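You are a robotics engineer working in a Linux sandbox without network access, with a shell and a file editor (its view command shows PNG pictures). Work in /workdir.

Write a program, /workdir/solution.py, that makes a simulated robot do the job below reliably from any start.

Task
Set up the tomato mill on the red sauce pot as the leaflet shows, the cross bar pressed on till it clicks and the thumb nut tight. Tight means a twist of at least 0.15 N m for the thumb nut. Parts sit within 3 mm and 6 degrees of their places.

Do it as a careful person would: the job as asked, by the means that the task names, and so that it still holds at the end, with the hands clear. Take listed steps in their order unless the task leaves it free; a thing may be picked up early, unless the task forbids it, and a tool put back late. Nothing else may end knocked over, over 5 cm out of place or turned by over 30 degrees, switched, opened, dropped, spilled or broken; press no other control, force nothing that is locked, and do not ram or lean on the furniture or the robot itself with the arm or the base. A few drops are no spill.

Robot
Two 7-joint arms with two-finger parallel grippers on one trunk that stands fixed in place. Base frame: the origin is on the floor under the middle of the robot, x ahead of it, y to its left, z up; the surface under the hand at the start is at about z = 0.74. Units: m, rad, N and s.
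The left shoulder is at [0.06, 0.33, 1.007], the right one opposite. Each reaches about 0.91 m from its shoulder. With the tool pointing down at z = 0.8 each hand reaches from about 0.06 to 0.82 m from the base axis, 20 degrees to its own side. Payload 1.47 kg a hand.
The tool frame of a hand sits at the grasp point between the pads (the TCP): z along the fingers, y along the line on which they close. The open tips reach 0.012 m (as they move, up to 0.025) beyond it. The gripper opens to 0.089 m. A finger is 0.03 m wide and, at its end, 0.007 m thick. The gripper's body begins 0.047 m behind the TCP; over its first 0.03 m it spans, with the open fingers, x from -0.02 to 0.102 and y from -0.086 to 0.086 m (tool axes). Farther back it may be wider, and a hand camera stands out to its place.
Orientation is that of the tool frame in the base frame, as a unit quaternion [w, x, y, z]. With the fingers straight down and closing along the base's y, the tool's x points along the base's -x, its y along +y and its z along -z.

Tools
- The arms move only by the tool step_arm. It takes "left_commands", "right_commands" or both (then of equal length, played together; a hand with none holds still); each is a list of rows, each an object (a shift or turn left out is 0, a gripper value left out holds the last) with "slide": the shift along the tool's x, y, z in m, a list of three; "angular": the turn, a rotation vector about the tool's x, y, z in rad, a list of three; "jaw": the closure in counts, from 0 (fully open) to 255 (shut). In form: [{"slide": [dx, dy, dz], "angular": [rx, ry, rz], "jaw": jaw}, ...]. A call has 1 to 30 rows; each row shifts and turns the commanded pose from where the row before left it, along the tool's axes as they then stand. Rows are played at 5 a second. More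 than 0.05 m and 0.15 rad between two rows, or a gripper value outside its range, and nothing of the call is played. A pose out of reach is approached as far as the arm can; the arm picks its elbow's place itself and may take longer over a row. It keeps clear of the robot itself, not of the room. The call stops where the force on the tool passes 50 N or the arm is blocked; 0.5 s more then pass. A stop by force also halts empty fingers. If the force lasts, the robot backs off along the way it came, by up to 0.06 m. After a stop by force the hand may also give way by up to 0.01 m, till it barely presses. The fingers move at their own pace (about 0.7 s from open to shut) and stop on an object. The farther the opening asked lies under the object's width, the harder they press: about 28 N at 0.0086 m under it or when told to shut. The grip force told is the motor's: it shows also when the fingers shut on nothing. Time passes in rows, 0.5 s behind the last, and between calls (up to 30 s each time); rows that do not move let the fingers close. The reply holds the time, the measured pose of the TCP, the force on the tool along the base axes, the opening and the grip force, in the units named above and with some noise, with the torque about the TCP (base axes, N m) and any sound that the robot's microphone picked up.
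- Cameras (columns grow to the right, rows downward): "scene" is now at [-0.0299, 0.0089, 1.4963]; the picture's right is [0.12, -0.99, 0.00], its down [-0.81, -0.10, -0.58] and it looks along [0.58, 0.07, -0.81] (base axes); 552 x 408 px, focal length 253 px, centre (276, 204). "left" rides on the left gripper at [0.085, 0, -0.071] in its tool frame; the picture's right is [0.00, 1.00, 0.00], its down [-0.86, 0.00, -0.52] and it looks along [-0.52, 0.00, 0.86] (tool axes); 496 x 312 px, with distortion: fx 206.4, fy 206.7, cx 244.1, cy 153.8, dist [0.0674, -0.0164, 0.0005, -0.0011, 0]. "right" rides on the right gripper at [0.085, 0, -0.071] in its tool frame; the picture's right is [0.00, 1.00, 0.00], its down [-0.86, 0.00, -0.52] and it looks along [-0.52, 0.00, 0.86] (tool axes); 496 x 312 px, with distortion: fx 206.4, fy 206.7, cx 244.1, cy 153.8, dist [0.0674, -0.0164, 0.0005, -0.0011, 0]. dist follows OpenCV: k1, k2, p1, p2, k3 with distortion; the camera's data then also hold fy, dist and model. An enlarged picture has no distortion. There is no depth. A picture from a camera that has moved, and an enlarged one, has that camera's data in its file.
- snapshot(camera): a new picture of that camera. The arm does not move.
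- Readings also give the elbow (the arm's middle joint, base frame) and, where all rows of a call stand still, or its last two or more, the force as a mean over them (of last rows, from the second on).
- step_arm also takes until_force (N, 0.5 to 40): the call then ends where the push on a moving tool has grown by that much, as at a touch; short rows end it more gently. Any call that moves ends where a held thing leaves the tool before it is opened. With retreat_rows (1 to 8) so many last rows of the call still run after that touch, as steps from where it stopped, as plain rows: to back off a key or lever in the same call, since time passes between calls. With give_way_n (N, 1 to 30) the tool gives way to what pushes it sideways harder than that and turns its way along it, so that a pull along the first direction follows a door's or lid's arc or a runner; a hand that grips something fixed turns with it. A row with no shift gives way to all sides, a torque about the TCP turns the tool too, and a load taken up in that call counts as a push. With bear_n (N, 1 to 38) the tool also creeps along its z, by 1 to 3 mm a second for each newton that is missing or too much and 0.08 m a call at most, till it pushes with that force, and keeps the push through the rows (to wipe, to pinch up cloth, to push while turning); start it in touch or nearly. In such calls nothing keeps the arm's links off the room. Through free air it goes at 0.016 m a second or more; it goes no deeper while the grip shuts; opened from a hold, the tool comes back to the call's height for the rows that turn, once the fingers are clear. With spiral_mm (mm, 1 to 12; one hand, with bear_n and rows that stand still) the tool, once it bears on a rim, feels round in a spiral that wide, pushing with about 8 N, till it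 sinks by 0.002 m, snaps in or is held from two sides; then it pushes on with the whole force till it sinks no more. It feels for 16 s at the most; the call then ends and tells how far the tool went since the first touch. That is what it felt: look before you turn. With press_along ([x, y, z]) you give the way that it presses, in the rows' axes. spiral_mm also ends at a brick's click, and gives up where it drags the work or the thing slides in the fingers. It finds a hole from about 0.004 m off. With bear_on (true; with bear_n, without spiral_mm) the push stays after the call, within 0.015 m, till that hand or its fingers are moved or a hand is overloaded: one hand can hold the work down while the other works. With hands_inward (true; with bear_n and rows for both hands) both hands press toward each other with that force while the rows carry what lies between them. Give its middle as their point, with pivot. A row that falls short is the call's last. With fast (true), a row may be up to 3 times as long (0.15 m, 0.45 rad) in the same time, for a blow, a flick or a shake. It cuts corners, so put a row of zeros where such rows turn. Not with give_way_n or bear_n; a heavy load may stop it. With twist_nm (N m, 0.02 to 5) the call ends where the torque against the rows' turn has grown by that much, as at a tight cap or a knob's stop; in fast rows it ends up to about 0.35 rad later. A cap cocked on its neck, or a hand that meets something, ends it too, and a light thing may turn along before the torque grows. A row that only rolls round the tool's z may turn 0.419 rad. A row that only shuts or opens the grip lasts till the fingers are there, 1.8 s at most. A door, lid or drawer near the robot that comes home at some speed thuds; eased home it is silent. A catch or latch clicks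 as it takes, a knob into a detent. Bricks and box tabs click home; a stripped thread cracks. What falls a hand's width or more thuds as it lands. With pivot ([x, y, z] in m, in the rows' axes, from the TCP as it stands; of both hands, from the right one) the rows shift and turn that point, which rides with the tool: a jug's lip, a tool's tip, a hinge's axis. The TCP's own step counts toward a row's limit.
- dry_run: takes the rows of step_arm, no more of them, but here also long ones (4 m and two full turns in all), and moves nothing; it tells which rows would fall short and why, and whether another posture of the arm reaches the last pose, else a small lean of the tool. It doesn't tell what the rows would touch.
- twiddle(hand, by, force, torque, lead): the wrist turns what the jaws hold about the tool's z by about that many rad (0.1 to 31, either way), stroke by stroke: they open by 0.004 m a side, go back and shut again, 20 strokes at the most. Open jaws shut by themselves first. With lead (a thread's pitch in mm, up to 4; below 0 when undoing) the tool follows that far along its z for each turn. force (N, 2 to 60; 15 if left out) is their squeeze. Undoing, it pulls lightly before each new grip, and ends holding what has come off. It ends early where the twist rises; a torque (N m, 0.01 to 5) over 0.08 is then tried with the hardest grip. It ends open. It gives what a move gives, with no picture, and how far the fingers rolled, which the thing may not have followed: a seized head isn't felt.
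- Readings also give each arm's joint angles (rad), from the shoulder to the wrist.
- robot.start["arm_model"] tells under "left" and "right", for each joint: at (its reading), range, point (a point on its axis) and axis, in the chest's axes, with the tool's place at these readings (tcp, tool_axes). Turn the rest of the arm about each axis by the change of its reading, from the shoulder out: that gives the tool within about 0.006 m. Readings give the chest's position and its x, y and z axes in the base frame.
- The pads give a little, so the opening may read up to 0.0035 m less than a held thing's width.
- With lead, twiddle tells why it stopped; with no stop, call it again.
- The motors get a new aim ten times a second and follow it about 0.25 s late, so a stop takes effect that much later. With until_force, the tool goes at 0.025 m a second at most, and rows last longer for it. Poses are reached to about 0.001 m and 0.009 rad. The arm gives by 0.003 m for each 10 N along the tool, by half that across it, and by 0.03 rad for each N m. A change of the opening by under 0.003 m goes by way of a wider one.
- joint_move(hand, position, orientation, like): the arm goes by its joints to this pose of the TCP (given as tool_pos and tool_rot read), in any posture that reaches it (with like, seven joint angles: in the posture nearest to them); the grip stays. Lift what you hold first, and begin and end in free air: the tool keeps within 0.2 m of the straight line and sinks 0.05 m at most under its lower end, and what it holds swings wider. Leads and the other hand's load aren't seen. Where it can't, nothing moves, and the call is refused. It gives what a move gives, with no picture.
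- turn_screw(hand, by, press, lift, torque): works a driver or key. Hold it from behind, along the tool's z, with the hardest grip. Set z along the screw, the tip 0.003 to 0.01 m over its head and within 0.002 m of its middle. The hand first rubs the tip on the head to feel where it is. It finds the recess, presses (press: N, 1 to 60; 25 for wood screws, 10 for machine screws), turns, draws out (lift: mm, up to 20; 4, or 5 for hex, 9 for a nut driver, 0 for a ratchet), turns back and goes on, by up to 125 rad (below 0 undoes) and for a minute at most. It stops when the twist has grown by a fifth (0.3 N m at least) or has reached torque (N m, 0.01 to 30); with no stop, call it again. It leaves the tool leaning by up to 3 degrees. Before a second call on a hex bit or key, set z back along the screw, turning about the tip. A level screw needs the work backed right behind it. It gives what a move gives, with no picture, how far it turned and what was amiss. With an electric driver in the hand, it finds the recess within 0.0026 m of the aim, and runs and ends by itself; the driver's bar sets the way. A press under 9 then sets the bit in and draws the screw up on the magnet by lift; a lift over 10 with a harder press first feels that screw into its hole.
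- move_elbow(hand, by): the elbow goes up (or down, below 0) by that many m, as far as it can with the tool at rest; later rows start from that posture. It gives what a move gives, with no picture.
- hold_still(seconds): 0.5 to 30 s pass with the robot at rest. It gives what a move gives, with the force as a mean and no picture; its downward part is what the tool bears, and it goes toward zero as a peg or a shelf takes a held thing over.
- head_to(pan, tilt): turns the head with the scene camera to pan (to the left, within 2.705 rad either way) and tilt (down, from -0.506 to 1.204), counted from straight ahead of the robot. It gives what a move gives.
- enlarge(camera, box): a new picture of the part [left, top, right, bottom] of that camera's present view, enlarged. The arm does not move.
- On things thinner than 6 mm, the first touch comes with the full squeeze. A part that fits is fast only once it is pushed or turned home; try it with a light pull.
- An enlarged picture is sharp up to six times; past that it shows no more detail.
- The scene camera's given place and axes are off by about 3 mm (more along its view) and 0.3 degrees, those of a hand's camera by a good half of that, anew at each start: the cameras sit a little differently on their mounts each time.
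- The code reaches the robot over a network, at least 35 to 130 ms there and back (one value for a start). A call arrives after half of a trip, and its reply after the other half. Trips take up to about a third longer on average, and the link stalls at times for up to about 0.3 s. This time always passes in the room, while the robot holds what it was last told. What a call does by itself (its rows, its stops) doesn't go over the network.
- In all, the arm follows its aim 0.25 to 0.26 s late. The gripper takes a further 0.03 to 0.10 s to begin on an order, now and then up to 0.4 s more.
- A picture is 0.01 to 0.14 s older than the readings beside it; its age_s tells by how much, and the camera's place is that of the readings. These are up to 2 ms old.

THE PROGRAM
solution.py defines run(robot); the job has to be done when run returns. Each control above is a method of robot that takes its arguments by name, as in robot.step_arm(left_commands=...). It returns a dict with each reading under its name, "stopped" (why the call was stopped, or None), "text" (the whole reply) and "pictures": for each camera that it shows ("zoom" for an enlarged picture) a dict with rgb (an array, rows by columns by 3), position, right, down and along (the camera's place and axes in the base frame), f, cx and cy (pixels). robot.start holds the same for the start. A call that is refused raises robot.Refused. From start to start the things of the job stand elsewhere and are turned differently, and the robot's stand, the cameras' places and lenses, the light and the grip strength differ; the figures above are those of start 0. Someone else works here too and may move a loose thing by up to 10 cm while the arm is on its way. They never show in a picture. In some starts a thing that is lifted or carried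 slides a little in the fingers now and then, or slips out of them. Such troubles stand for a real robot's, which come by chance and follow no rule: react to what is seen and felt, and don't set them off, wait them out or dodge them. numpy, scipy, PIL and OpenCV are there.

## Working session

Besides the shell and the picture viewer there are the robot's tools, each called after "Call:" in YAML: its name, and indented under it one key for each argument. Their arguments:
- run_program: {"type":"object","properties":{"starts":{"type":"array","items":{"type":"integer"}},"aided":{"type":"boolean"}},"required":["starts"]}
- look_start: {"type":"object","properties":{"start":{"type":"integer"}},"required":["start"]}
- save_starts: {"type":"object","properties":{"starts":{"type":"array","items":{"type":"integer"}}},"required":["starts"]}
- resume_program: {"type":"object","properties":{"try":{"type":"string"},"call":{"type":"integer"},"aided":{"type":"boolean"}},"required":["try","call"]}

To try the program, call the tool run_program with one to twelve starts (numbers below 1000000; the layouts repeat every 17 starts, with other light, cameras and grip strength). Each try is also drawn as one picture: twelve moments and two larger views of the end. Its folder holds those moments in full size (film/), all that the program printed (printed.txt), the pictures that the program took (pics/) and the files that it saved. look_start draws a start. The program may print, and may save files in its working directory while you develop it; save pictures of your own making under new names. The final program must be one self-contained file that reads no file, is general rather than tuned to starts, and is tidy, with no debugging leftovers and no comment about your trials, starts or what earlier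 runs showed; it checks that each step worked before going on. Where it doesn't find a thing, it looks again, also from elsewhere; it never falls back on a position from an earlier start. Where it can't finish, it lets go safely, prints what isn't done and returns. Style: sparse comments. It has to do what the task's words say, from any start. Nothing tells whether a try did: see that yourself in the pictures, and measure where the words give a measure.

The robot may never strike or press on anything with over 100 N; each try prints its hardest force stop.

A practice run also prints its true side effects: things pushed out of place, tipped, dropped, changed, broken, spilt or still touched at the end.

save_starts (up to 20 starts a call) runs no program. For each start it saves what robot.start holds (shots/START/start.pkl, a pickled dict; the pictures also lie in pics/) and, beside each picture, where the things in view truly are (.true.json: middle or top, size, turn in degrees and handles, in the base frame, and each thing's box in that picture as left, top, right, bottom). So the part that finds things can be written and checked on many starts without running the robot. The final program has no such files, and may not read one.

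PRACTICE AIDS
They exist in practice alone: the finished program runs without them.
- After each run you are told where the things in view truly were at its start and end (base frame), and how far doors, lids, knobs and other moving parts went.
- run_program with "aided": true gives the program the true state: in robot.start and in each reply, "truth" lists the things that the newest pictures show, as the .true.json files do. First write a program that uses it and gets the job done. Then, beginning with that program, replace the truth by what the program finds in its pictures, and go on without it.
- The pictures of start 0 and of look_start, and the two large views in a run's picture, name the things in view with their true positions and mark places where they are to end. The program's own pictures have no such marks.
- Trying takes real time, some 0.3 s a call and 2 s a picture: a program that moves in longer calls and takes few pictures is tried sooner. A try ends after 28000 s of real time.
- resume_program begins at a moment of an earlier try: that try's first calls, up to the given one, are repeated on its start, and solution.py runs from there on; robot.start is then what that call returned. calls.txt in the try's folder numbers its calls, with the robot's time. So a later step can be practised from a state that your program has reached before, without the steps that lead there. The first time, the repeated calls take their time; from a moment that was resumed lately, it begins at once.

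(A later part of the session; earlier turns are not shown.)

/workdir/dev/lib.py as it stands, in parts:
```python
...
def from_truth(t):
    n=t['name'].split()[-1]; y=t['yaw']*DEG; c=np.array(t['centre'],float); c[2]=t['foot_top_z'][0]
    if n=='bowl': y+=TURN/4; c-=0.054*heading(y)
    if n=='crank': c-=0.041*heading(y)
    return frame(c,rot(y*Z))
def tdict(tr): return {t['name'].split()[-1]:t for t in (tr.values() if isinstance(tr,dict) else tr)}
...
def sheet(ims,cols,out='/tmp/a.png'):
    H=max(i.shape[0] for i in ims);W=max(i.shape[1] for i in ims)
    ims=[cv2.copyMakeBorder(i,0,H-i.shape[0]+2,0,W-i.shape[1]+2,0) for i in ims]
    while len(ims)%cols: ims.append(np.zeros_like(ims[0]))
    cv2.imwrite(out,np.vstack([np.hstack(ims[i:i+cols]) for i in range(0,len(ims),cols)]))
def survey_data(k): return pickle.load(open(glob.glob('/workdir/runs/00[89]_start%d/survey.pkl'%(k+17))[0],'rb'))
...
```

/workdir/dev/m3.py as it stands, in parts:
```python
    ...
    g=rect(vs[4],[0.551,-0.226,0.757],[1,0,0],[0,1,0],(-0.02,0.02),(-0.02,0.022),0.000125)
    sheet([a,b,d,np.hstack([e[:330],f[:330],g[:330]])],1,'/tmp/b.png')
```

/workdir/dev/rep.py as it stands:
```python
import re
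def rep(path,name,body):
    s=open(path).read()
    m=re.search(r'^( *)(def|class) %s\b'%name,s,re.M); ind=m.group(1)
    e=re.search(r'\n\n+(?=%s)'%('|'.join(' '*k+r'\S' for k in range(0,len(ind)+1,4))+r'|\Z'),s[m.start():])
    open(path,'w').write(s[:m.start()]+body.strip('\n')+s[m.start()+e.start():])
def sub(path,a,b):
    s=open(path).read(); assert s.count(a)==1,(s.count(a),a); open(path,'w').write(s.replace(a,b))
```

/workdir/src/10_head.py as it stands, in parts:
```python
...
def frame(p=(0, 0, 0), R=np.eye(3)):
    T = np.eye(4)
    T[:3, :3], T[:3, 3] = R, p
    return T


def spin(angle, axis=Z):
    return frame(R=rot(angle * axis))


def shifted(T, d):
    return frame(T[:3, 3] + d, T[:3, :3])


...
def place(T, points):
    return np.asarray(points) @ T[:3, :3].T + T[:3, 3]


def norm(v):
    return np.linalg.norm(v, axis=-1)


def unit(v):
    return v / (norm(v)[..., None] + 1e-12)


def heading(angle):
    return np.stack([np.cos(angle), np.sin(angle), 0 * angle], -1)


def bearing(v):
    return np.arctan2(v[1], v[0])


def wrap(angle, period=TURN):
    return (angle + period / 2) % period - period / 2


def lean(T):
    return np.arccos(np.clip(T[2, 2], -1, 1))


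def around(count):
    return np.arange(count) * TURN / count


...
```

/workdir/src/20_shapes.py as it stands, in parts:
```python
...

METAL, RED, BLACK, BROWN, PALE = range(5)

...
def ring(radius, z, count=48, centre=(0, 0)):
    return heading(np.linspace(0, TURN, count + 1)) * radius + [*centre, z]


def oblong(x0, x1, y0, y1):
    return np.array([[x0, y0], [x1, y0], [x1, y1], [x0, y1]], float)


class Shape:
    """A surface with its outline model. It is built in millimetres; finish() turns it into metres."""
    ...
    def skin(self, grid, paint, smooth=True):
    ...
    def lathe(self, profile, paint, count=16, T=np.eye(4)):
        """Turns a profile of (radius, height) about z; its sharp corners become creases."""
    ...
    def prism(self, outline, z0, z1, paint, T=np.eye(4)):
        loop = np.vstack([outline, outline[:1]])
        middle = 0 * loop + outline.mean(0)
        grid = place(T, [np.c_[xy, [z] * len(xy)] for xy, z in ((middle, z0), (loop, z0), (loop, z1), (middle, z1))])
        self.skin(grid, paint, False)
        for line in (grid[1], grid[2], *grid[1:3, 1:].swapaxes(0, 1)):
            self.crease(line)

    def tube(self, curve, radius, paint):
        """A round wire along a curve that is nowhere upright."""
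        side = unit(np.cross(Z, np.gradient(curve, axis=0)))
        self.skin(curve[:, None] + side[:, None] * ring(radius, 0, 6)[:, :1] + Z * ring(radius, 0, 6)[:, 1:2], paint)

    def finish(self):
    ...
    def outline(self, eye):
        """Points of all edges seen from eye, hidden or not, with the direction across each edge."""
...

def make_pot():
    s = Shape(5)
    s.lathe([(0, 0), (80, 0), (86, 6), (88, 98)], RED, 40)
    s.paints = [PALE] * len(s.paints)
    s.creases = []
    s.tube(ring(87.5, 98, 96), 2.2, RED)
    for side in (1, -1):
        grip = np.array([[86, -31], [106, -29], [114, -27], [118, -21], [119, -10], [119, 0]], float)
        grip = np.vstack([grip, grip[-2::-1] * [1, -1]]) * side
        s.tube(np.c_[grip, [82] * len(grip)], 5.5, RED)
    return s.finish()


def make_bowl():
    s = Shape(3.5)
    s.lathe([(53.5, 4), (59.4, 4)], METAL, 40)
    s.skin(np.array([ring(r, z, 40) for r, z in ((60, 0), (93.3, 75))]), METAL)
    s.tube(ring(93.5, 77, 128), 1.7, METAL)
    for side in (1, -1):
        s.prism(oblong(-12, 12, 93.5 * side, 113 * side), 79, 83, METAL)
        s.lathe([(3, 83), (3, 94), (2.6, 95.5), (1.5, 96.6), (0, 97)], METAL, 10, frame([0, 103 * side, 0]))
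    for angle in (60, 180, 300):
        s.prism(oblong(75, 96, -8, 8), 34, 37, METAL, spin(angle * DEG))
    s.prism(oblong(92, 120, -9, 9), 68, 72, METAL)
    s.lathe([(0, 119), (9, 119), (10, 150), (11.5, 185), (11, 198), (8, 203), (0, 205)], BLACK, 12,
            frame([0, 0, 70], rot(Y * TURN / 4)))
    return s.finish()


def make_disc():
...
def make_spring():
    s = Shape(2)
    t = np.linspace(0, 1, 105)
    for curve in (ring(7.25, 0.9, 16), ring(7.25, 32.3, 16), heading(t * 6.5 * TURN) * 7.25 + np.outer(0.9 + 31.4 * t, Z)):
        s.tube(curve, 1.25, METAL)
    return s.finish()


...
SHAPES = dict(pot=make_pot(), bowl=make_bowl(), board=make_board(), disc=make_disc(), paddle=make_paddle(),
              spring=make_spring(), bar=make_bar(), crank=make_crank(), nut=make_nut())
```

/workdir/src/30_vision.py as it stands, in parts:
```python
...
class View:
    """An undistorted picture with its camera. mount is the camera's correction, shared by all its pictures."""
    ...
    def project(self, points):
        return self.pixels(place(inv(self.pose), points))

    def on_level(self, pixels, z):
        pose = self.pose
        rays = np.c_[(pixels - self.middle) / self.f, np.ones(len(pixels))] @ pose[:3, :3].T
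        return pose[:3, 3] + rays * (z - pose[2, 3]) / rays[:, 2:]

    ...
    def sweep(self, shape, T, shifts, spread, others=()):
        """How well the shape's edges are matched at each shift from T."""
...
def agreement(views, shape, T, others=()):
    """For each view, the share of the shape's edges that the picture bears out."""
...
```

View /tmp/a.png

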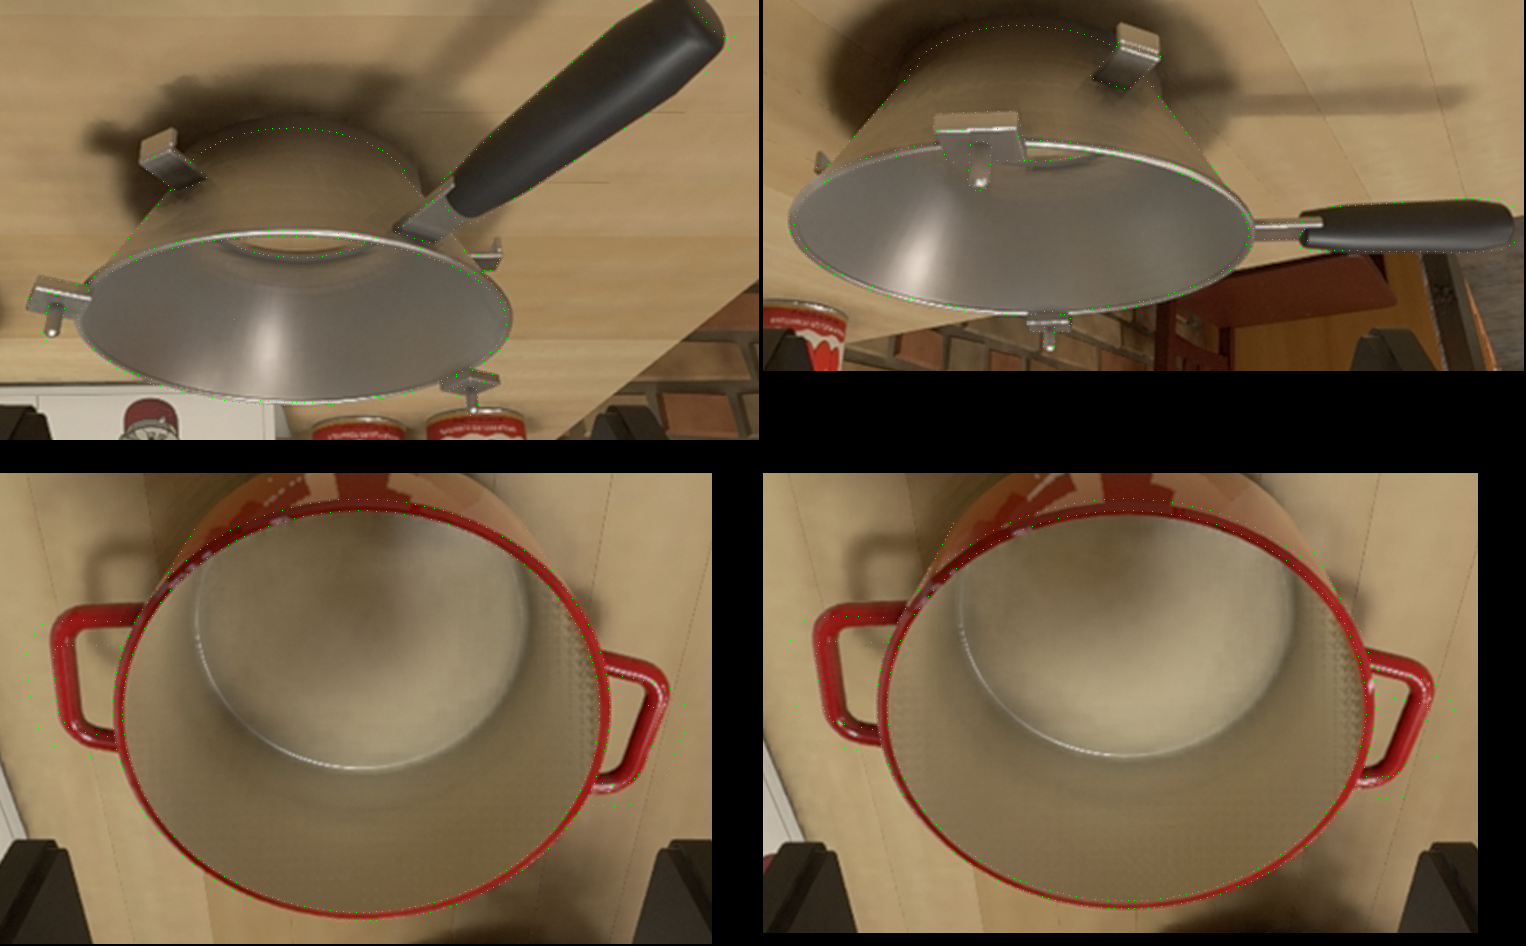

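```bash
cd /workdir; rm /tmp/a.png; python3 - <<'E'
exec(open('dev/rep.py').read())
rep('src/20_shapes.py','make_pot','''
def make_pot():
    s = Shape(5)
    s.skin(np.array([ring(r, z, 40) for r, z in ((0, 0), (83, 0), (88.5, 6), (89, 98))]), MIXED)
    s.tube(ring(87.6, 98.5, 96), 2, RED)
    grip = np.array([[86, -25], [108, -24.5], [115, -23], [119, -18], [120.3, -10], [120.4, 0]])
    for side in (1, -1):
        s.tube(np.c_[np.vstack([grip, grip[-2::-1] * [1, -1]]) * side, [81] * 11], 4.5, RED)
    return s.finish()
''')
rep('src/20_shapes.py','make_bowl','''
def make_bowl():
    s = Shape(3.5)
    s.lathe([(53.3, 3.8), (59, 3.8)], METAL, 40)
    s.skin(np.array([ring(r, z, 40) for r, z in ((60.5, 0), (61, 11), (94, 76))]), MIXED)
    s.tube(ring(94, 77, 128), 1.1, METAL)
    for side in (1, -1):
        s.prism(oblong(-11.7, 11.7, 93.5 * side, 112 * side), 77.5, 83, METAL)
        s.lathe([(3, 83), (3, 94), (2.6, 95.5), (1.5, 96.6), (0, 97)], METAL, 10, frame([0, 102.3 * side, 0]))
    for angle in (60, 180, 300):
        s.prism(oblong(75, 96.6, -8, 8), 36, 38, METAL, spin(angle * DEG))
    s.prism(oblong(92, 118, -8, 8), 69, 71, METAL)
    s.lathe([(0, 118), (8.8, 118), (10.3, 150), (11.3, 185), (10.8, 198), (8, 203), (0, 205)], BLACK, 12,
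            frame([0, 0, 70], rot(Y * TURN / 4)))
    return s.finish()
''')
sub('src/20_shapes.py','METAL, RED, BLACK, BROWN, PALE = range(5)','METAL, RED, BLACK, BROWN, MIXED = range(5)')
E
cat > src/40_survey.py <<'E'
# ---------------------------------------------------------------- finding the things on the table

def stitch(whole, tiles):
    """Joins enlarged tiles into one picture, all at the exposure of the whole view."""
    f = tiles[0]["f"]
    sizes = np.array([tile["rgb"].shape[1::-1] for tile in tiles])
    middles = np.array([[tile["cx"], tile["cy"]] for tile in tiles])
    middle = middles.max(0)
    size = tuple(int(n) for n in (sizes + middle - middles).max(0))

    def warped(image, picture):
        scale = f / picture["f"]
        return cv2.warpAffine(image.astype(np.float32), np.c_[scale * np.eye(2), middle - scale * np.array(
            [picture["cx"], picture["cy"]])], size)

    reference = warped(whole["rgb"], whole)
    total, weights = 0.01 * reference, 0.01
    for tile in tiles:
        inside = np.pad(np.ones(np.subtract(tile["rgb"].shape[:2], 4), np.uint8), 2)
        image, weight = warped(tile["rgb"], tile), warped(cv2.distanceTransform(inside, cv2.DIST_L1, 3), tile)
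        gain = np.median(reference[weight > 5] / (image[weight > 5] + 0.5), axis=0)
        total, weights = total + image * gain * weight[..., None], weights + weight[..., None]
    return dict(whole, rgb=np.clip(total / weights, 0, 255).astype(np.uint8), f=f, cx=middle[0], cy=middle[1])


E
cat > /tmp/t.py <<'E'
exec(open('/workdir/dev/lib.py').read())
import matplotlib; matplotlib.use('Agg'); import matplotlib.pyplot as plt
fig,ax=plt.subplots(1,3,figsize=(16,5.5))
col=dict(disc='b',paddle='c',bar='g',spring='m',nut='k',knob='r',bowl='orange',wood='y',pot='pink',wall='purple')
ims=[]
for k in range(17):
    s=survey_data(k); v=View(stitch(s['full'],s['tiles'])); 
    if k in (3,14): ims.append(v.rgb[...,::-1])
    im=np.log(cv2.GaussianBlur(v.rgb.astype(np.float32),(0,0),1)+4)
    def at(P):
        u=np.clip(np.round(v.project(P)).astype(int),0,v.size-1); return im[u[:,1],u[:,0]]
    rng=np.random.default_rng(0); W=at(np.c_[rng.uniform(.3,.75,400),rng.uniform(-.45,.45,400),[.74]*400]); w=np.median(W,0)
    D={'wood':W[:60],'wall':at(np.c_[rng.uniform(.3,.75,20),rng.uniform(-.8,-.7,20),[.74]*20])}
    for n,t in tdict(s['truth']).items():
        if t['tilt']>3 or n=='pot': continue
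        S=SHAPES[n]; T=from_truth(t); sh=np.array(list(product(np.arange(-10,11,1.5),np.arange(-10,11,1.5),[0])))*MM; T=shifted(T,sh[v.sweep(S,T,sh,2).argmax()])
        P=S.cloud[(S.paints==RED) if n=='crank' else (S.paints!=BLACK) if n=='bowl' else slice(None)]; D['knob' if n=='crank' else n]=at(place(T,P[:25]))
    for n,d in D.items():
        d=d-w; L=d.mean(1); a=d[:,0]-d[:,1]; b=d[:,1]-d[:,2]
        ax[0].plot(a,b,'.',c=col[n],ms=2); ax[1].plot(L,a+b,'.',c=col[n],ms=2); ax[2].plot(L,a,'.',c=col[n],ms=2)
    print(k,np.exp(w).round(),round(v.grain,2),end='; ')
ax[0].set_xlim(-.3,.4); ax[0].set_ylim(-.6,.3); ax[1].set_ylim(-.8,.6)
for a in ax: a.grid()
plt.tight_layout(); plt.savefig('/tmp/a.png',dpi=95); sheet(ims,1,'/tmp/b.png')
E
time python3 /tmp/t.py
```

```text
Traceback (most recent call last):
  File "/tmp/t.py", line 2, in <module>
    import matplotlib; matplotlib.use('Agg'); import matplotlib.pyplot as plt
    ^^^^^^^^^^^^^^^^^
ModuleNotFoundError: No module named 'matplotlib'

real	0m0.634s
user	0m0.748s
sys	0m0.055s
```

```bash
cd /workdir; python3 - <<'E'
s=open('/tmp/t.py').read()
s=s.replace("import matplotlib; matplotlib.use('Agg'); import matplotlib.pyplot as plt\nfig,ax=plt.subplots(1,3,figsize=(16,5.5))\n","ALL={}\n")
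i=s.index("        ax[0].plot"); j=s.index("\n",i)
s=s[:i]+"        ALL.setdefault(n,[]).append(np.c_[L,a,b,a+b])"+s[j:]
s=s[:s.index("ax[0].set_xlim")]+"""
for n,d in ALL.items(): print('\\n%-7s'%n,*['%s %s'%(c,np.percentile(x,[2,10,50,90,98]).round(2)) for c,x in zip('L a b s'.split(),np.vstack(d).T)],end='')
sheet(ims,1)
"""
open('/tmp/t.py','w').write(s)
E
time python3 /tmp/t.py
```

```text
0 [145. 118.  87.] 0.91; 1 [145. 111.  73.] 0.82; 2 [173. 134.  86.] 0.88; 3 [182. 150. 108.] 0.89; 4 [172. 129.  84.] 0.93; 5 [139. 101.  66.] 0.79; 6 [142. 109.  71.] 0.83; 7 [142. 111.  73.] 0.87; 8 [146. 119.  83.] 0.83; 9 [165. 134.  90.] 1.01; 10 [152. 118.  81.] 0.87; 11 [133. 102.  63.] 0.74; 12 [152. 121.  84.] 0.91; 13 [177. 139.  89.] 0.9; 14 [142. 118.  87.] 0.88; 15 [129. 100.  69.] 0.8; 16 [141. 115.  84.] 0.93; 
wood    L [-1.23 -0.67 -0.    0.14  0.28] a [-0.14 -0.09 -0.01  0.06  0.86] b [-0.29 -0.16 -0.01  0.07  0.13] s [-0.42 -0.22 -0.01  0.13  0.87]
wall    L [-0.34 -0.31 -0.21 -0.13 -0.09] a [-0.07 -0.06 -0.04 -0.02 -0.01] b [-0.1  -0.09 -0.05 -0.01  0.01] s [-0.16 -0.14 -0.09 -0.04 -0.01]
bowl    L [-1.49 -0.91 -0.39 -0.1   0.22] a [-0.17 -0.14 -0.1   0.03  0.11] b [-0.31 -0.28 -0.22  0.02  0.15] s [-0.47 -0.42 -0.32  0.05  0.27]
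disc    L [-0.45 -0.35 -0.17  0.06  0.27] a [-0.19 -0.18 -0.15 -0.12 -0.1 ] b [-0.34 -0.32 -0.29 -0.23 -0.2 ] s [-0.53 -0.5  -0.44 -0.36 -0.31]
paddle  L [-0.75 -0.58 -0.34 -0.17  0.03] a [-0.16 -0.15 -0.11 -0.06 -0.03] b [-0.29 -0.26 -0.2  -0.11 -0.07] s [-0.43 -0.4  -0.31 -0.18 -0.09]
spring  L [-0.98 -0.89 -0.52 -0.07  0.11] a [-0.2  -0.17 -0.07 -0.    0.03] b [-0.34 -0.29 -0.14 -0.01  0.02] s [-0.54 -0.46 -0.21 -0.02  0.05]
knob    L [-1.29 -1.12 -0.89 -0.41 -0.17] a [0.15 0.36 0.95 1.41 1.47] b [-0.34 -0.21 -0.03  0.08  0.16] s [0.07 0.3  0.93 1.36 1.45]
bar     L [-0.7  -0.45 -0.21 -0.12 -0.09] a [-0.16 -0.15 -0.12 -0.07 -0.01] b [-0.28 -0.27 -0.23 -0.13 -0.06] s [-0.42 -0.41 -0.35 -0.19 -0.07]
nut     L [-1.81 -1.62 -1.22 -0.66 -0.42] a [-0.21 -0.17 -0.02  0.03  0.06] b [-0.37 -0.32 -0.06  0.07  0.13] s [-0.57 -0.5  -0.08  0.1   0.17]
real	0m16.817s
user	0m14.553s
sys	0m2.395s
```

View /tmp/a.png

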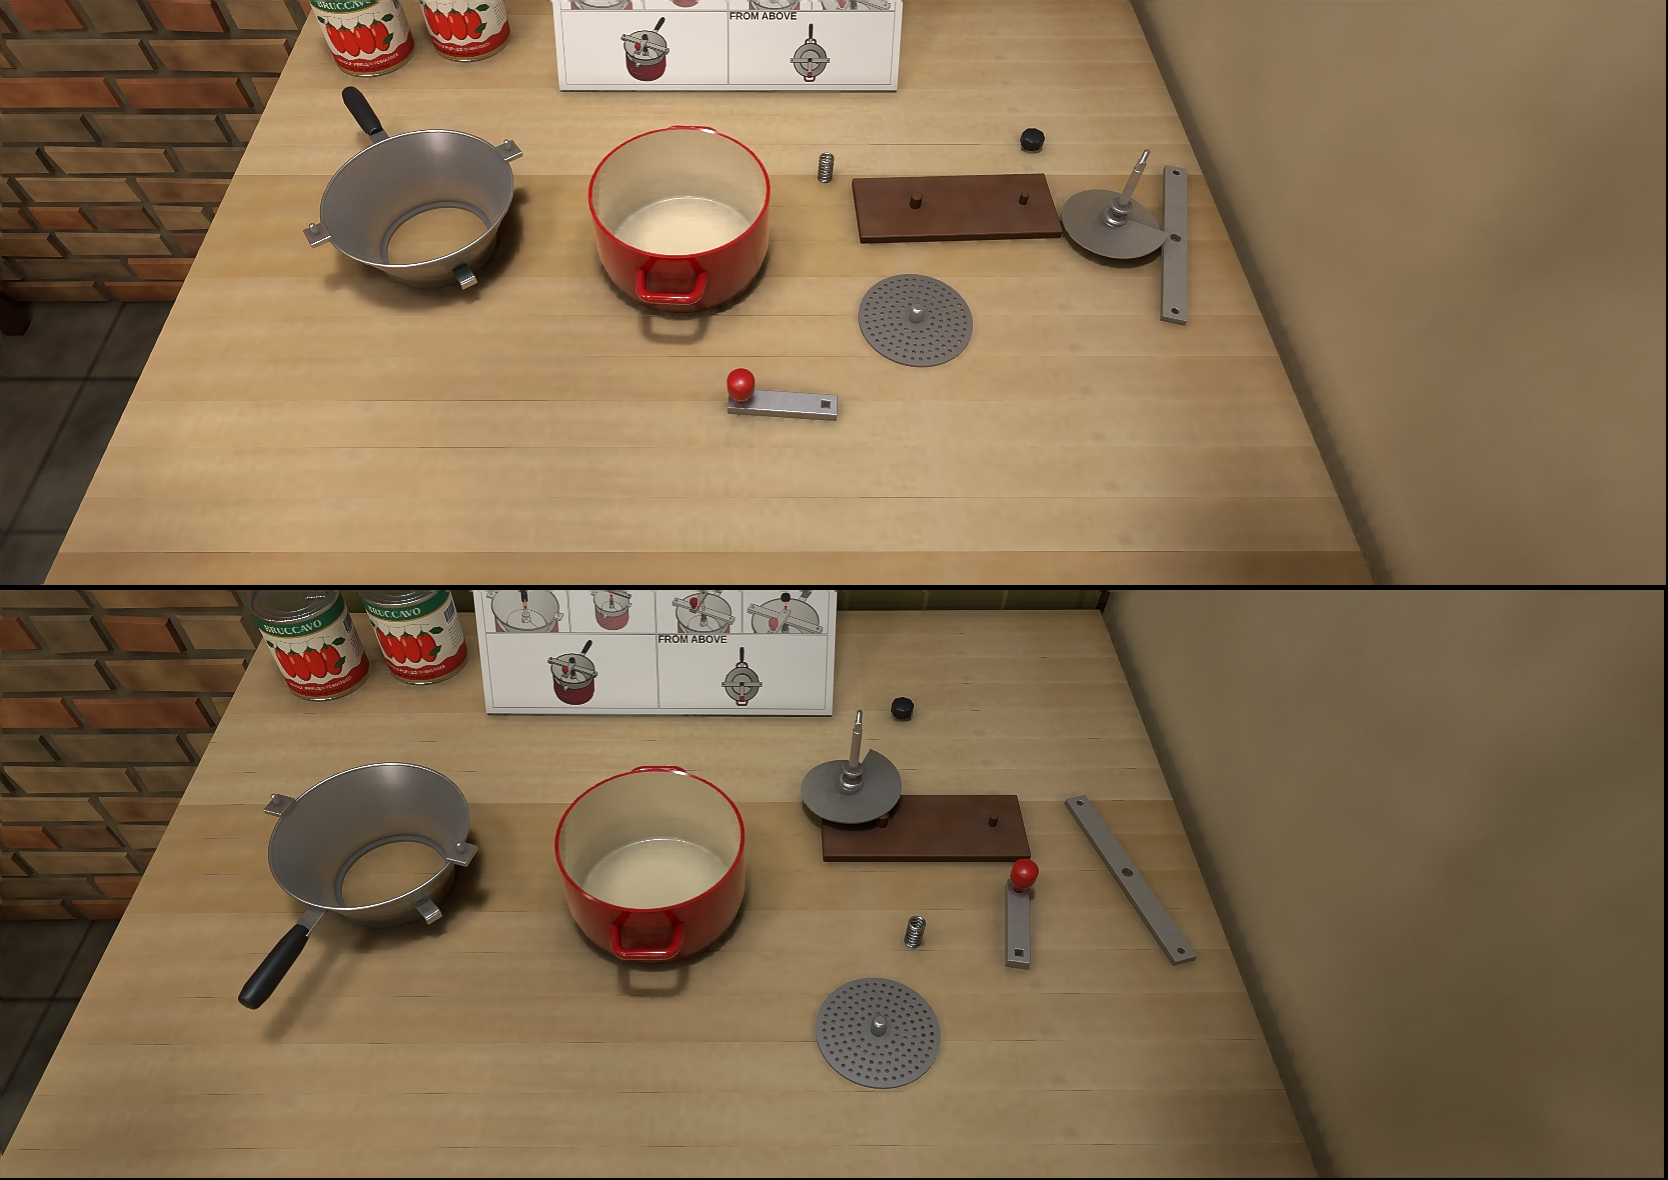

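```bash
cd /workdir; rm /tmp/a.png; cat >> src/40_survey.py <<'E'
def resting(name, R, height=TABLE):
    """The pose with these axes in which the part's middle is over the origin and its lowest point at that height."""
    shape = SHAPES[name]
    return frame(-(R @ shape.centre) * [1, 1, 0] + Z * (height - (shape.hull @ R[2]).min()), R)


def tipped(tilt, directions=1):
    return [rot(tilt * DEG * heading(a)) for a in around(directions)]


def postures(name, unusual):
    """The turns in which a part may lie on the table: the usual ones, or those after a fall."""
    if unusual:
        rests, step = {"paddle": (tipped(116, 8), 10), "disc": (tipped(160), 20), "bar": (tipped(90), 3),
                       "crank": (tipped(90, 2) + [rot(155 * DEG * Y)], 8), "nut": (tipped(180), 360)}.get(name, ([], 360))
    elif name in ("spring", "nut"):
        return [np.eye(3)] + [rot(a * Z) @ rot(X * TURN / 4) for a in around(20)]
    else:
        rests = [np.eye(3)] + (tipped(13, 6) if name == "paddle" else [])
        step = dict(pot=6, bowl=2.5, board=4, disc=360, paddle=24, bar=3, crank=6)[name]
    span = 180 if name in ("pot", "bar") else 360
    return [rot(a * DEG * Z) @ R for R in rests for a in np.arange(0, span, step)]


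def settled(name, T):
    """How freely a part that lies at T may be shifted and turned by a fit."""
    if name in ("pot", "bowl", "board"):
        return [0.01, 0.01, 0.0002, 0.002, 0.002, 0.2]
    tilt = 0.1 if name == "paddle" or lean(T) > 0.3 else 0.02
    return [0.01, 0.01, 0.003, tilt, tilt, 0.5]


def ramp(values, zero, one):
    return np.clip((values - zero) / (one - zero), 0, 1)


class Overview:
    """A wide view of the table, in which the things are looked for by colour and outline."""

    # A spot on each thing that shows its colour from every side (mm).
    SPOTS = dict(pot=((120, 0, 81), RED), bowl=((165, 0, 70), BLACK), board=((15, 0, 12), BROWN), disc=((0, 0, 3), METAL),
                 paddle=((0, 0, 20), METAL), bar=((20, 0, 8), METAL), crank=((80, 0, 37), RED), nut=((0, 0, 12), BLACK),
                 spring=((0, 0, 16), COILS))

    def __init__(self, view):
        self.view = view
        log = np.log(cv2.GaussianBlur(view.rgb.astype(np.float32), (0, 0), 1) + 4)
        wood = np.array(list(product(np.linspace(0.3, 0.8, 40), np.linspace(-0.45, 0.45, 40), [TABLE])))
        u = view.project(wood)
        log -= np.median(self.read(log, wood[(u > 0).all(1) & (u < view.size).all(1)]), axis=0)
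        self.light, redness, warmth = log.mean(2), log[..., 0] - log[..., 1], log[..., 0] - log[..., 2]
        grey = np.log(view.rgb.astype(np.float32).mean(2) + 4)
        busy = cv2.blur(np.abs(grey - cv2.GaussianBlur(grey, (0, 0), 2)), (7, 7))
        self.white = (self.light > 0.05) & (warmth < -0.2)
        self.colours = np.stack([ramp(warmth, -0.07, -0.2) * ramp(self.light, -1.5, -1.1), ramp(redness, 0.35, 0.6),
                                 ramp(self.light, -0.5, -0.95) * ramp(redness, 0.2, 0.1),
                                 ramp(redness, 0.05, 0.15) * ramp(redness, 0.7, 0.5) * ramp(self.light, -0.3, -0.5),
                                 ramp(busy, 0.05, 0.13) * ramp(redness, 0.3, 0.15)], -1)
        self.free = np.ones(self.light.shape, np.uint8)

    def read(self, image, points):
        u = np.clip(self.view.project(points) + 0.5, 0, self.view.size - 1).astype(int)
        return image[u[..., 1], u[..., 0]]

    def claim(self, triangles):
        mask = np.zeros_like(self.free)
        for corners in np.clip(self.view.project(triangles), -9999, 9999).round().astype(np.int32):
            cv2.fillConvexPoly(mask, corners, 1)
        self.free[cv2.dilate(mask, np.ones((5, 5), np.uint8)) > 0] = 0

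    def wall(self):
        """The y of the wall, which stands just beyond the shadow line at the table's right edge."""
        xs, ys = np.meshgrid(np.linspace(0.32, 0.9, 120), np.arange(-0.85, -0.38, MM))
        profile = np.median(self.read(self.light, np.dstack([xs, ys, 0 * xs + TABLE])), axis=1)
        rise = profile[10:] - profile[:-10]
        return ys[rise.argmax() + 5, 0] - 0.016 if rise.max() > 0.15 else -np.inf

    def leaflet(self):
        """The corners of the leaflet, which leans back from its lower edge."""
        mask = cv2.morphologyEx(self.white.astype(np.uint8), cv2.MORPH_OPEN, np.ones((7, 7), np.uint8))
        mask = cv2.morphologyEx(mask, cv2.MORPH_CLOSE, np.ones((9, 9), np.uint8))
        count, labels, stats, middles = cv2.connectedComponentsWithStats(mask)
        area = stats[:, cv2.CC_STAT_AREA] * (self.view.on_level(middles, TABLE)[:, 0] > 0.75) * (np.arange(count) > 0)
        if area.max() < 3000:
            return None
        points = self.view.on_level(np.argwhere(labels == area.argmax())[:, ::-1], TABLE)
        left, right = (points[(points @ [-1, side, 0]).argmax()] for side in (0.7, -0.7))
        along = unit(left - right)
        left, right, up = left + 0.008 * along, right - 0.008 * along, 0.193 * np.cross(along, Z) + 0.265 * Z
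        return np.array([left, right, right + up, left + up]) - 0.006 * X

    def cans(self):
        """Points that fill the room of the red-labelled cans at the back."""
        red = cv2.erode((self.colours[..., RED] * self.free > 0.9).astype(np.uint8), np.ones((3, 3), np.uint8))
        points = self.view.on_level(np.argwhere(red)[:, ::-1], TABLE)
        points = np.unique(points[(points[:, 0] > 0.65) & (points[:, 1] > 0.1)].round(2), axis=0)
        return np.vstack([points + Z * z for z in np.arange(0.01, 0.14, 0.02)])

    def tint(self, name, T, shifts):
        """How well the colours under the part, shifted from T, are its own."""
        shape = SHAPES[name]
        groups = [shape.cloud[shape.paints == paint][:24] for paint in range(MIXED)]
        shares = []
        for paint, points in enumerate(groups):
            if len(points):
                spots = place(T, points) + shifts[:, None]
                shares.append(np.where(self.read(self.free, spots), self.read(self.colours[..., paint], spots), 0.35).mean(1))
        return np.mean(shares, axis=0)

    def search(self, name, others=(), unusual=False):
        """The likeliest poses of a part, best first, each with its score."""
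        shape, view = SHAPES[name], self.view
        spot, paint = np.array(self.SPOTS[name][0]) * MM, self.SPOTS[name][1]
        likely = cv2.dilate((self.colours[..., paint] * self.free > 0.5).astype(np.uint8), np.ones((3, 3), np.uint8))
        stride = 4 if shape.radius > 0.1 else 3
        pixels = np.argwhere(likely[::stride, ::stride])[:, ::-1] * stride
        trials = []
        for R in postures(name, unusual):
            T = resting(name, R)
            shifts = view.on_level(pixels, place(T, spot)[2]) - place(T, spot)
            shifts = shifts[(np.abs(shifts[:, 0] - 0.58) < 0.38) & (np.abs(shifts[:, 1] + 0.08) < 0.66)]
            tints = self.tint(name, T, shifts)
            shifts, tints = shifts[tints > 0.45], tints[tints > 0.45]
            cells = (shifts // 0.12) @ [1, 100, 0]
            for cell in np.unique(cells):
                group, tint = shifts[cells == cell], tints[cells == cell]
                trials.append((tint.max(), shifted(T, group.mean(0)), group - group.mean(0), tint))
        scored = []
        for _, T, shifts, tint in sorted(trials, key=lambda trial: -trial[0])[:500]:
            scores = view.sweep(shape, T, shifts, stride - 1) * tint
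            scored.append((scores.max(), shifted(T, shifts[scores.argmax()])))
        found, tried = [], []
        for _, T in sorted(scored, key=lambda entry: -entry[0]):
            middle = place(T, shape.centre)
            if len(tried) < 12 and sum(norm(middle - p) < 0.03 for p in tried) < 5:
                tried.append(middle)
                doubt = np.minimum(settled(name, T), [1, 1, 0.001, 1, 1, 1])
                T = fit([view], shape, T, doubt, reaches=(5, 3, 2))
                share = max(agreement([view], shape, T)[0], agreement([view], shape, T, others)[0] - 0.05)
                found.append((share * self.tint(name, T, np.zeros((1, 3)))[0], T))
        return sorted(found, key=lambda entry: -entry[0])


E
python3 - <<'E'
exec(open('dev/rep.py').read())
sub('src/20_shapes.py','METAL, RED, BLACK, BROWN, MIXED = range(5)','METAL, RED, BLACK, BROWN, COILS, MIXED = range(6)')
sub('src/20_shapes.py','s.tube(curve, 1.25, METAL)','s.tube(curve, 1.25, COILS)')
E
cat > dev/t_survey.py <<'E'
exec(open('/workdir/dev/lib.py').read())
ims=[]
for k in map(int,sys.argv[1:]):
    s=survey_data(k); v=View(stitch(s['full'],s['tiles'])); o=Overview(v); TR=tdict(s['truth']); c=o.leaflet()
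    out='L%d wall %.3f leaf %s'%(k,o.wall(),None if c is None else c[:2,:2].round(2).ravel())
    if c is not None: o.claim(c[[[0,1,2],[0,2,3]]])
    others=[]
    for n in o.SPOTS:
        t=time.time(); F=o.search(n,others); S=SHAPES[n]
        if not F: out+=' | %s NONE'%n; continue
        sc,T=F[0]; m=place(T,S.centre); sec=max([f[0] for f in F if norm(place(f[1],S.centre)-m)>0.04]+[0])
        e=norm((m-TR[n]['centre'])[:2])*1000 if n in TR else 0
        dy=wrap(bearing(T[:,0])-bearing(from_truth(TR[n])[:,0]),np.pi if n in('pot','bar') else TURN)/DEG if n in('pot','bowl','paddle','bar','crank') else 0
        out+=' | %s %.2f/%.2f e%.0f y%.0f t%.0f/%d %.0fs'%(n[:3],sc,sec,e,dy,lean(T)/DEG,TR[n]['tilt'] if n in TR else 0,time.time()-t)
        o.claim(place(T,S.faces)); others.append((S,T))
    print(out,len(o.cans()),flush=True)
E
export OMP_NUM_THREADS=1 OPENBLAS_NUM_THREADS=1; (python3 dev/t_survey.py 0 1 2 3 4 5 6 7 8 > /tmp/o1 2>&1 &  python3 dev/t_survey.py 9 10 11 12 13 14 15 16 > /tmp/o2 2>&1; wait); cat /tmp/o1 /tmp/o2
```

```text
L0 wall -0.500 leaf [ 0.78  0.34  0.8  -0.1 ] | pot 0.34/0.07 e5 y-1 t0/0 2s | bow 0.42/0.14 e3 y-0 t0/0 21s | boa 0.71/0.28 e0 y0 t0/0 2s | dis 0.86/0.29 e5 y0 t0/0 1s | pad 0.56/0.14 e6 y0 t1/0 6s | bar 0.88/0.41 e5 y0 t1/0 1s | cra 0.65/0.18 e4 y-1 t0/0 3s | nut 0.71/0.18 e6 y0 t0/0 2s | spr 0.43/0.15 e18 y0 t90/0 3s 959
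L1 wall -0.490 leaf [ 0.87  0.23  0.85 -0.21] | pot 0.29/0.10 e11 y-10 t0/0 2s | bow 0.37/0.16 e12 y0 t0/0 18s | boa 0.56/0.30 e0 y0 t0/0 2s | dis 0.88/0.34 e10 y0 t0/0 1s | pad 0.59/0.10 e10 y3 t1/0 7s | bar 0.75/0.52 e10 y0 t0/0 2s | cra 0.40/0.16 e11 y0 t0/0 1s | nut 0.70/0.39 e11 y0 t0/0 4s | spr 0.35/0.10 e38 y0 t90/0 2s 980
L2 wall -0.491 leaf [ 0.83  0.23  0.84 -0.21] | pot 0.52/0.04 e5 y-6 t0/0 2s | bow 0.47/0.10 e3 y-0 t0/0 18s | boa 0.55/0.24 e0 y0 t0/0 3s | dis 0.83/0.19 e6 y0 t0/0 1s | pad 0.63/0.07 e9 y3 t0/0 7s | bar 0.89/0.32 e6 y-0 t0/0 1s | cra 0.49/0.16 e7 y-1 t0/0 1s | nut 0.80/0.20 e8 y0 t0/0 2s | spr 0.48/0.15 e3 y0 t90/0 2s 1057
L3 wall -0.544 leaf [ 0.88  0.24  0.88 -0.19] | pot 0.33/0.05 e3 y-2 t0/0 1s | bow 0.43/0.15 e6 y-0 t0/0 17s | boa 0.75/0.15 e0 y0 t0/0 2s | dis 0.83/0.35 e2 y0 t0/0 0s | pad 0.67/0.08 e2 y3 t1/0 5s | bar 0.62/0.32 e2 y0 t0/0 1s | cra 0.54/0.14 e2 y0 t0/0 1s | nut 0.70/0.21 e2 y0 t90/0 2s | spr 0.53/0.10 e3 y0 t0/0 4s 1155
L4 wall -0.552 leaf [ 0.81  0.15  0.8  -0.29] | pot 0.32/0.03 e8 y-6 t0/0 1s | bow 0.41/0.13 e8 y0 t0/0 16s | boa 0.69/0.18 e0 y0 t0/0 2s | dis 0.62/0.29 e7 y0 t0/0 1s | pad 0.59/0.16 e10 y1 t7/6 6s | bar 0.62/0.22 e10 y0 t1/0 1s | cra 0.64/0.20 e8 y-0 t0/0 1s | nut 0.68/0.18 e6 y0 t0/0 1s | spr 0.57/0.17 e14 y0 t0/0 3s 1099
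L5 wall -0.495 leaf [ 0.86  0.21  0.82 -0.23] | pot 0.48/0.03 e4 y-6 t0/0 1s | bow 0.43/0.07 e4 y-0 t0/0 13s | boa 0.56/0.23 e0 y0 t0/0 2s | dis 0.88/0.26 e5 y0 t0/0 1s | pad 0.48/0.07 e5 y-1 t9/8 5s | bar 0.70/0.12 e6 y-1 t0/0 1s | cra 0.40/0.17 e6 y0 t0/0 1s | nut 0.77/0.25 e5 y0 t0/0 1s | spr 0.52/0.11 e5 y0 t0/0 2s 1057
L6 wall -0.596 leaf [ 0.75  0.24  0.73 -0.19] | pot 0.42/0.08 e3 y-3 t0/0 2s | bow 0.45/0.26 e3 y-0 t0/0 20s | boa 0.50/0.27 e0 y0 t0/0 3s | dis 0.82/0.39 e4 y0 t0/0 1s | pad 0.54/0.23 e4 y0 t0/0 7s | bar 0.86/0.29 e3 y1 t0/0 2s | cra 0.64/0.19 e4 y1 t0/0 2s | nut 0.82/0.37 e4 y0 t0/0 2s | spr 0.49/0.18 e4 y0 t0/0 3s 980
L7 wall -0.549 leaf [ 0.89  0.18  0.88 -0.26] | pot 0.32/0.06 e4 y-1 t0/0 1s | bow 0.39/0.15 e6 y-1 t0/0 16s | boa 0.67/0.16 e0 y0 t0/0 2s | dis 0.73/0.43 e3 y0 t0/0 1s | pad 0.70/0.00 e4 y13 t8/8 8s | bar 0.79/0.06 e4 y-0 t1/0 2s | cra 0.44/0.15 e5 y-0 t0/0 1s | nut 0.63/0.22 e4 y0 t0/0 1s | spr 0.51/0.11 e3 y0 t0/0 2s 1064
L8 wall -0.491 leaf [ 0.79  0.25  0.81 -0.19] | pot 0.45/0.06 e3 y-5 t0/0 1s | bow 0.47/0.15 e7 y1 t0/0 15s | boa 0.56/0.25 e0 y0 t0/0 2s | dis 0.84/0.26 e2 y0 t1/0 1s | pad 0.71/0.20 e4 y2 t0/0 6s | bar 0.87/0.39 e3 y0 t0/0 1s | cra 0.48/0.18 e2 y0 t0/0 1s | nut 0.75/0.15 e2 y0 t0/0 2s | spr 0.21/0.18 e6 y0 t90/90 2s 1001
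L9 wall -0.700 leaf [ 0.91  0.09  0.94 -0.35] | pot 0.29/0.12 e5 y-3 t0/0 2s | bow 0.38/0.15 e4 y-0 t0/0 25s | boa 0.68/0.26 e0 y0 t0/0 3s | dis 0.77/0.31 e4 y0 t0/0 1s | pad 0.66/0.10 e6 y1 t1/0 15s | bar 0.72/0.58 e6 y-0 t1/0 4s | cra 0.63/0.21 e6 y1 t0/0 1s | nut 0.76/0.30 e5 y0 t0/0 6s | spr 0.54/0.17 e6 y0 t0/0 5s 1169
L10 wall -0.600 leaf [ 0.83  0.2   0.84 -0.24] | pot 0.23/0.06 e4 y-15 t0/0 2s | bow 0.41/0.10 e8 y-0 t0/0 24s | boa 0.62/0.16 e0 y0 t0/0 3s | dis 0.87/0.21 e4 y0 t0/0 1s | pad 0.53/0.15 e8 y49 t16/17 11s | bar 0.76/0.31 e5 y0 t0/0 2s | cra 0.58/0.17 e4 y1 t0/0 2s | nut 0.62/0.38 e4 y0 t0/0 2s | spr 0.46/0.29 e6 y0 t0/0 4s 1015
L11 wall -0.542 leaf [ 0.85  0.26  0.86 -0.18] | pot 0.46/0.06 e2 y-7 t0/0 1s | bow 0.54/0.34 e6 y1 t0/0 20s | boa 0.62/0.17 e0 y0 t0/0 2s | dis 0.87/0.29 e2 y0 t0/0 1s | pad 0.66/0.08 e5 y3 t0/0 7s | bar 0.88/0.46 e2 y1 t0/0 1s | cra 0.65/0.19 e1 y1 t0/0 2s | nut 0.76/0.18 e3 y0 t0/0 2s | spr 0.32/0.14 e2 y0 t89/90 4s 1064
L12 wall -0.496 leaf [ 0.92  0.34  0.88 -0.1 ] | pot 0.45/0.12 e5 y-12 t0/0 2s | bow 0.45/0.23 e6 y-1 t0/0 17s | boa 0.52/0.17 e0 y0 t0/0 2s | dis 0.89/0.23 e3 y0 t0/0 1s | pad 0.57/0.00 e5 y38 t17/17 8s | bar 0.87/0.58 e3 y-0 t0/0 4s | cra 0.62/0.16 e3 y0 t0/0 1s | nut 0.73/0.44 e3 y0 t0/0 3s | spr 0.26/0.12 e1 y0 t90/90 2s 945
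L13 wall -0.594 leaf [ 0.78  0.21  0.77 -0.23] | pot 0.46/0.08 e6 y-87 t0/0 1s | bow 0.43/0.30 e6 y-1 t0/0 18s | boa 0.47/0.25 e0 y0 t0/0 3s | dis 0.81/0.20 e4 y0 t1/0 1s | pad 0.54/0.21 e8 y2 t0/0 8s | bar 0.71/0.27 e6 y-0 t0/0 2s | cra 0.55/0.19 e6 y0 t0/0 2s | nut 0.53/0.37 e5 y0 t0/0 3s | spr 0.18/0.18 e858 y0 t90/0 3s 973
L14 wall -0.495 leaf [ 0.83  0.33  0.82 -0.11] | pot 0.45/0.07 e1 y-5 t0/0 1s | bow 0.55/0.11 e4 y0 t0/0 16s | boa 0.43/0.20 e0 y0 t0/0 2s | dis 0.92/0.20 e1 y0 t0/0 1s | pad 0.49/0.18 e11 y23 t1/1 5s | bar 0.90/0.50 e1 y-0 t0/0 1s | cra 0.58/0.20 e1 y0 t0/0 1s | nut 0.72/0.22 e1 y0 t0/0 1s | spr 0.54/0.26 e1 y0 t0/0 2s 1085
L15 wall -0.595 leaf [ 0.81  0.17  0.84 -0.27] | pot 0.40/0.05 e3 y-16 t0/0 1s | bow 0.49/0.13 e3 y0 t0/0 16s | boa 0.52/0.19 e0 y0 t0/0 2s | dis 0.83/0.35 e3 y0 t0/0 1s | pad 0.61/0.15 e2 y1 t8/8 6s | bar 0.74/0.25 e3 y1 t0/0 1s | cra 0.40/0.16 e1 y1 t0/0 1s | nut 0.74/0.33 e3 y0 t0/0 2s | spr 0.35/0.20 e25 y0 t90/0 3s 1050
L16 wall -0.551 leaf [ 0.76  0.29  0.76 -0.15] | pot 0.50/0.10 e5 y-5 t0/0 1s | bow 0.53/0.11 e5 y-1 t0/0 16s | boa 0.61/0.09 e0 y0 t0/0 2s | dis 0.88/0.37 e5 y0 t0/0 1s | pad 0.61/0.16 e6 y0 t2/3 5s | bar 0.77/0.37 e5 y0 t0/0 1s | cra 0.64/0.18 e4 y-0 t0/0 1s | nut 0.72/0.21 e6 y0 t0/0 1s | spr 0.29/0.21 e1063 y0 t91/0 3s 910
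```

```bash
cd /workdir; cat > /tmp/t.py <<'E'
exec(open('/workdir/dev/lib.py').read())
ims=[]
for k in (1,8,12,13,15,16):
    s=survey_data(k); v=View(stitch(s['full'],s['tiles'])); TR=tdict(s['truth'])
    u=v.project(np.array(TR['spring']['centre'])).astype(int); sl=np.s_[max(0,u[1]-60):u[1]+60,u[0]-80:u[0]+80]
    grey = np.log(v.rgb.astype(np.float32).mean(2) + 4)
    busy = cv2.blur(np.abs(grey - cv2.GaussianBlur(grey, (0, 0), 1.5)), (5, 5))
    op=cv2.morphologyEx(busy,cv2.MORPH_OPEN,cv2.getStructuringElement(cv2.MORPH_ELLIPSE,(11,11)))
    g=lambda a: np.repeat(np.clip(a[sl]*1500,0,255).astype(np.uint8)[...,None],3,2)
    ims.append(cv2.resize(np.hstack([v.rgb[sl][...,::-1],g(busy),g(op)]),None,fx=1.5,fy=1.5))
sheet(ims,2)
E
python3 /tmp/t.py
```

```text
(no output)
```

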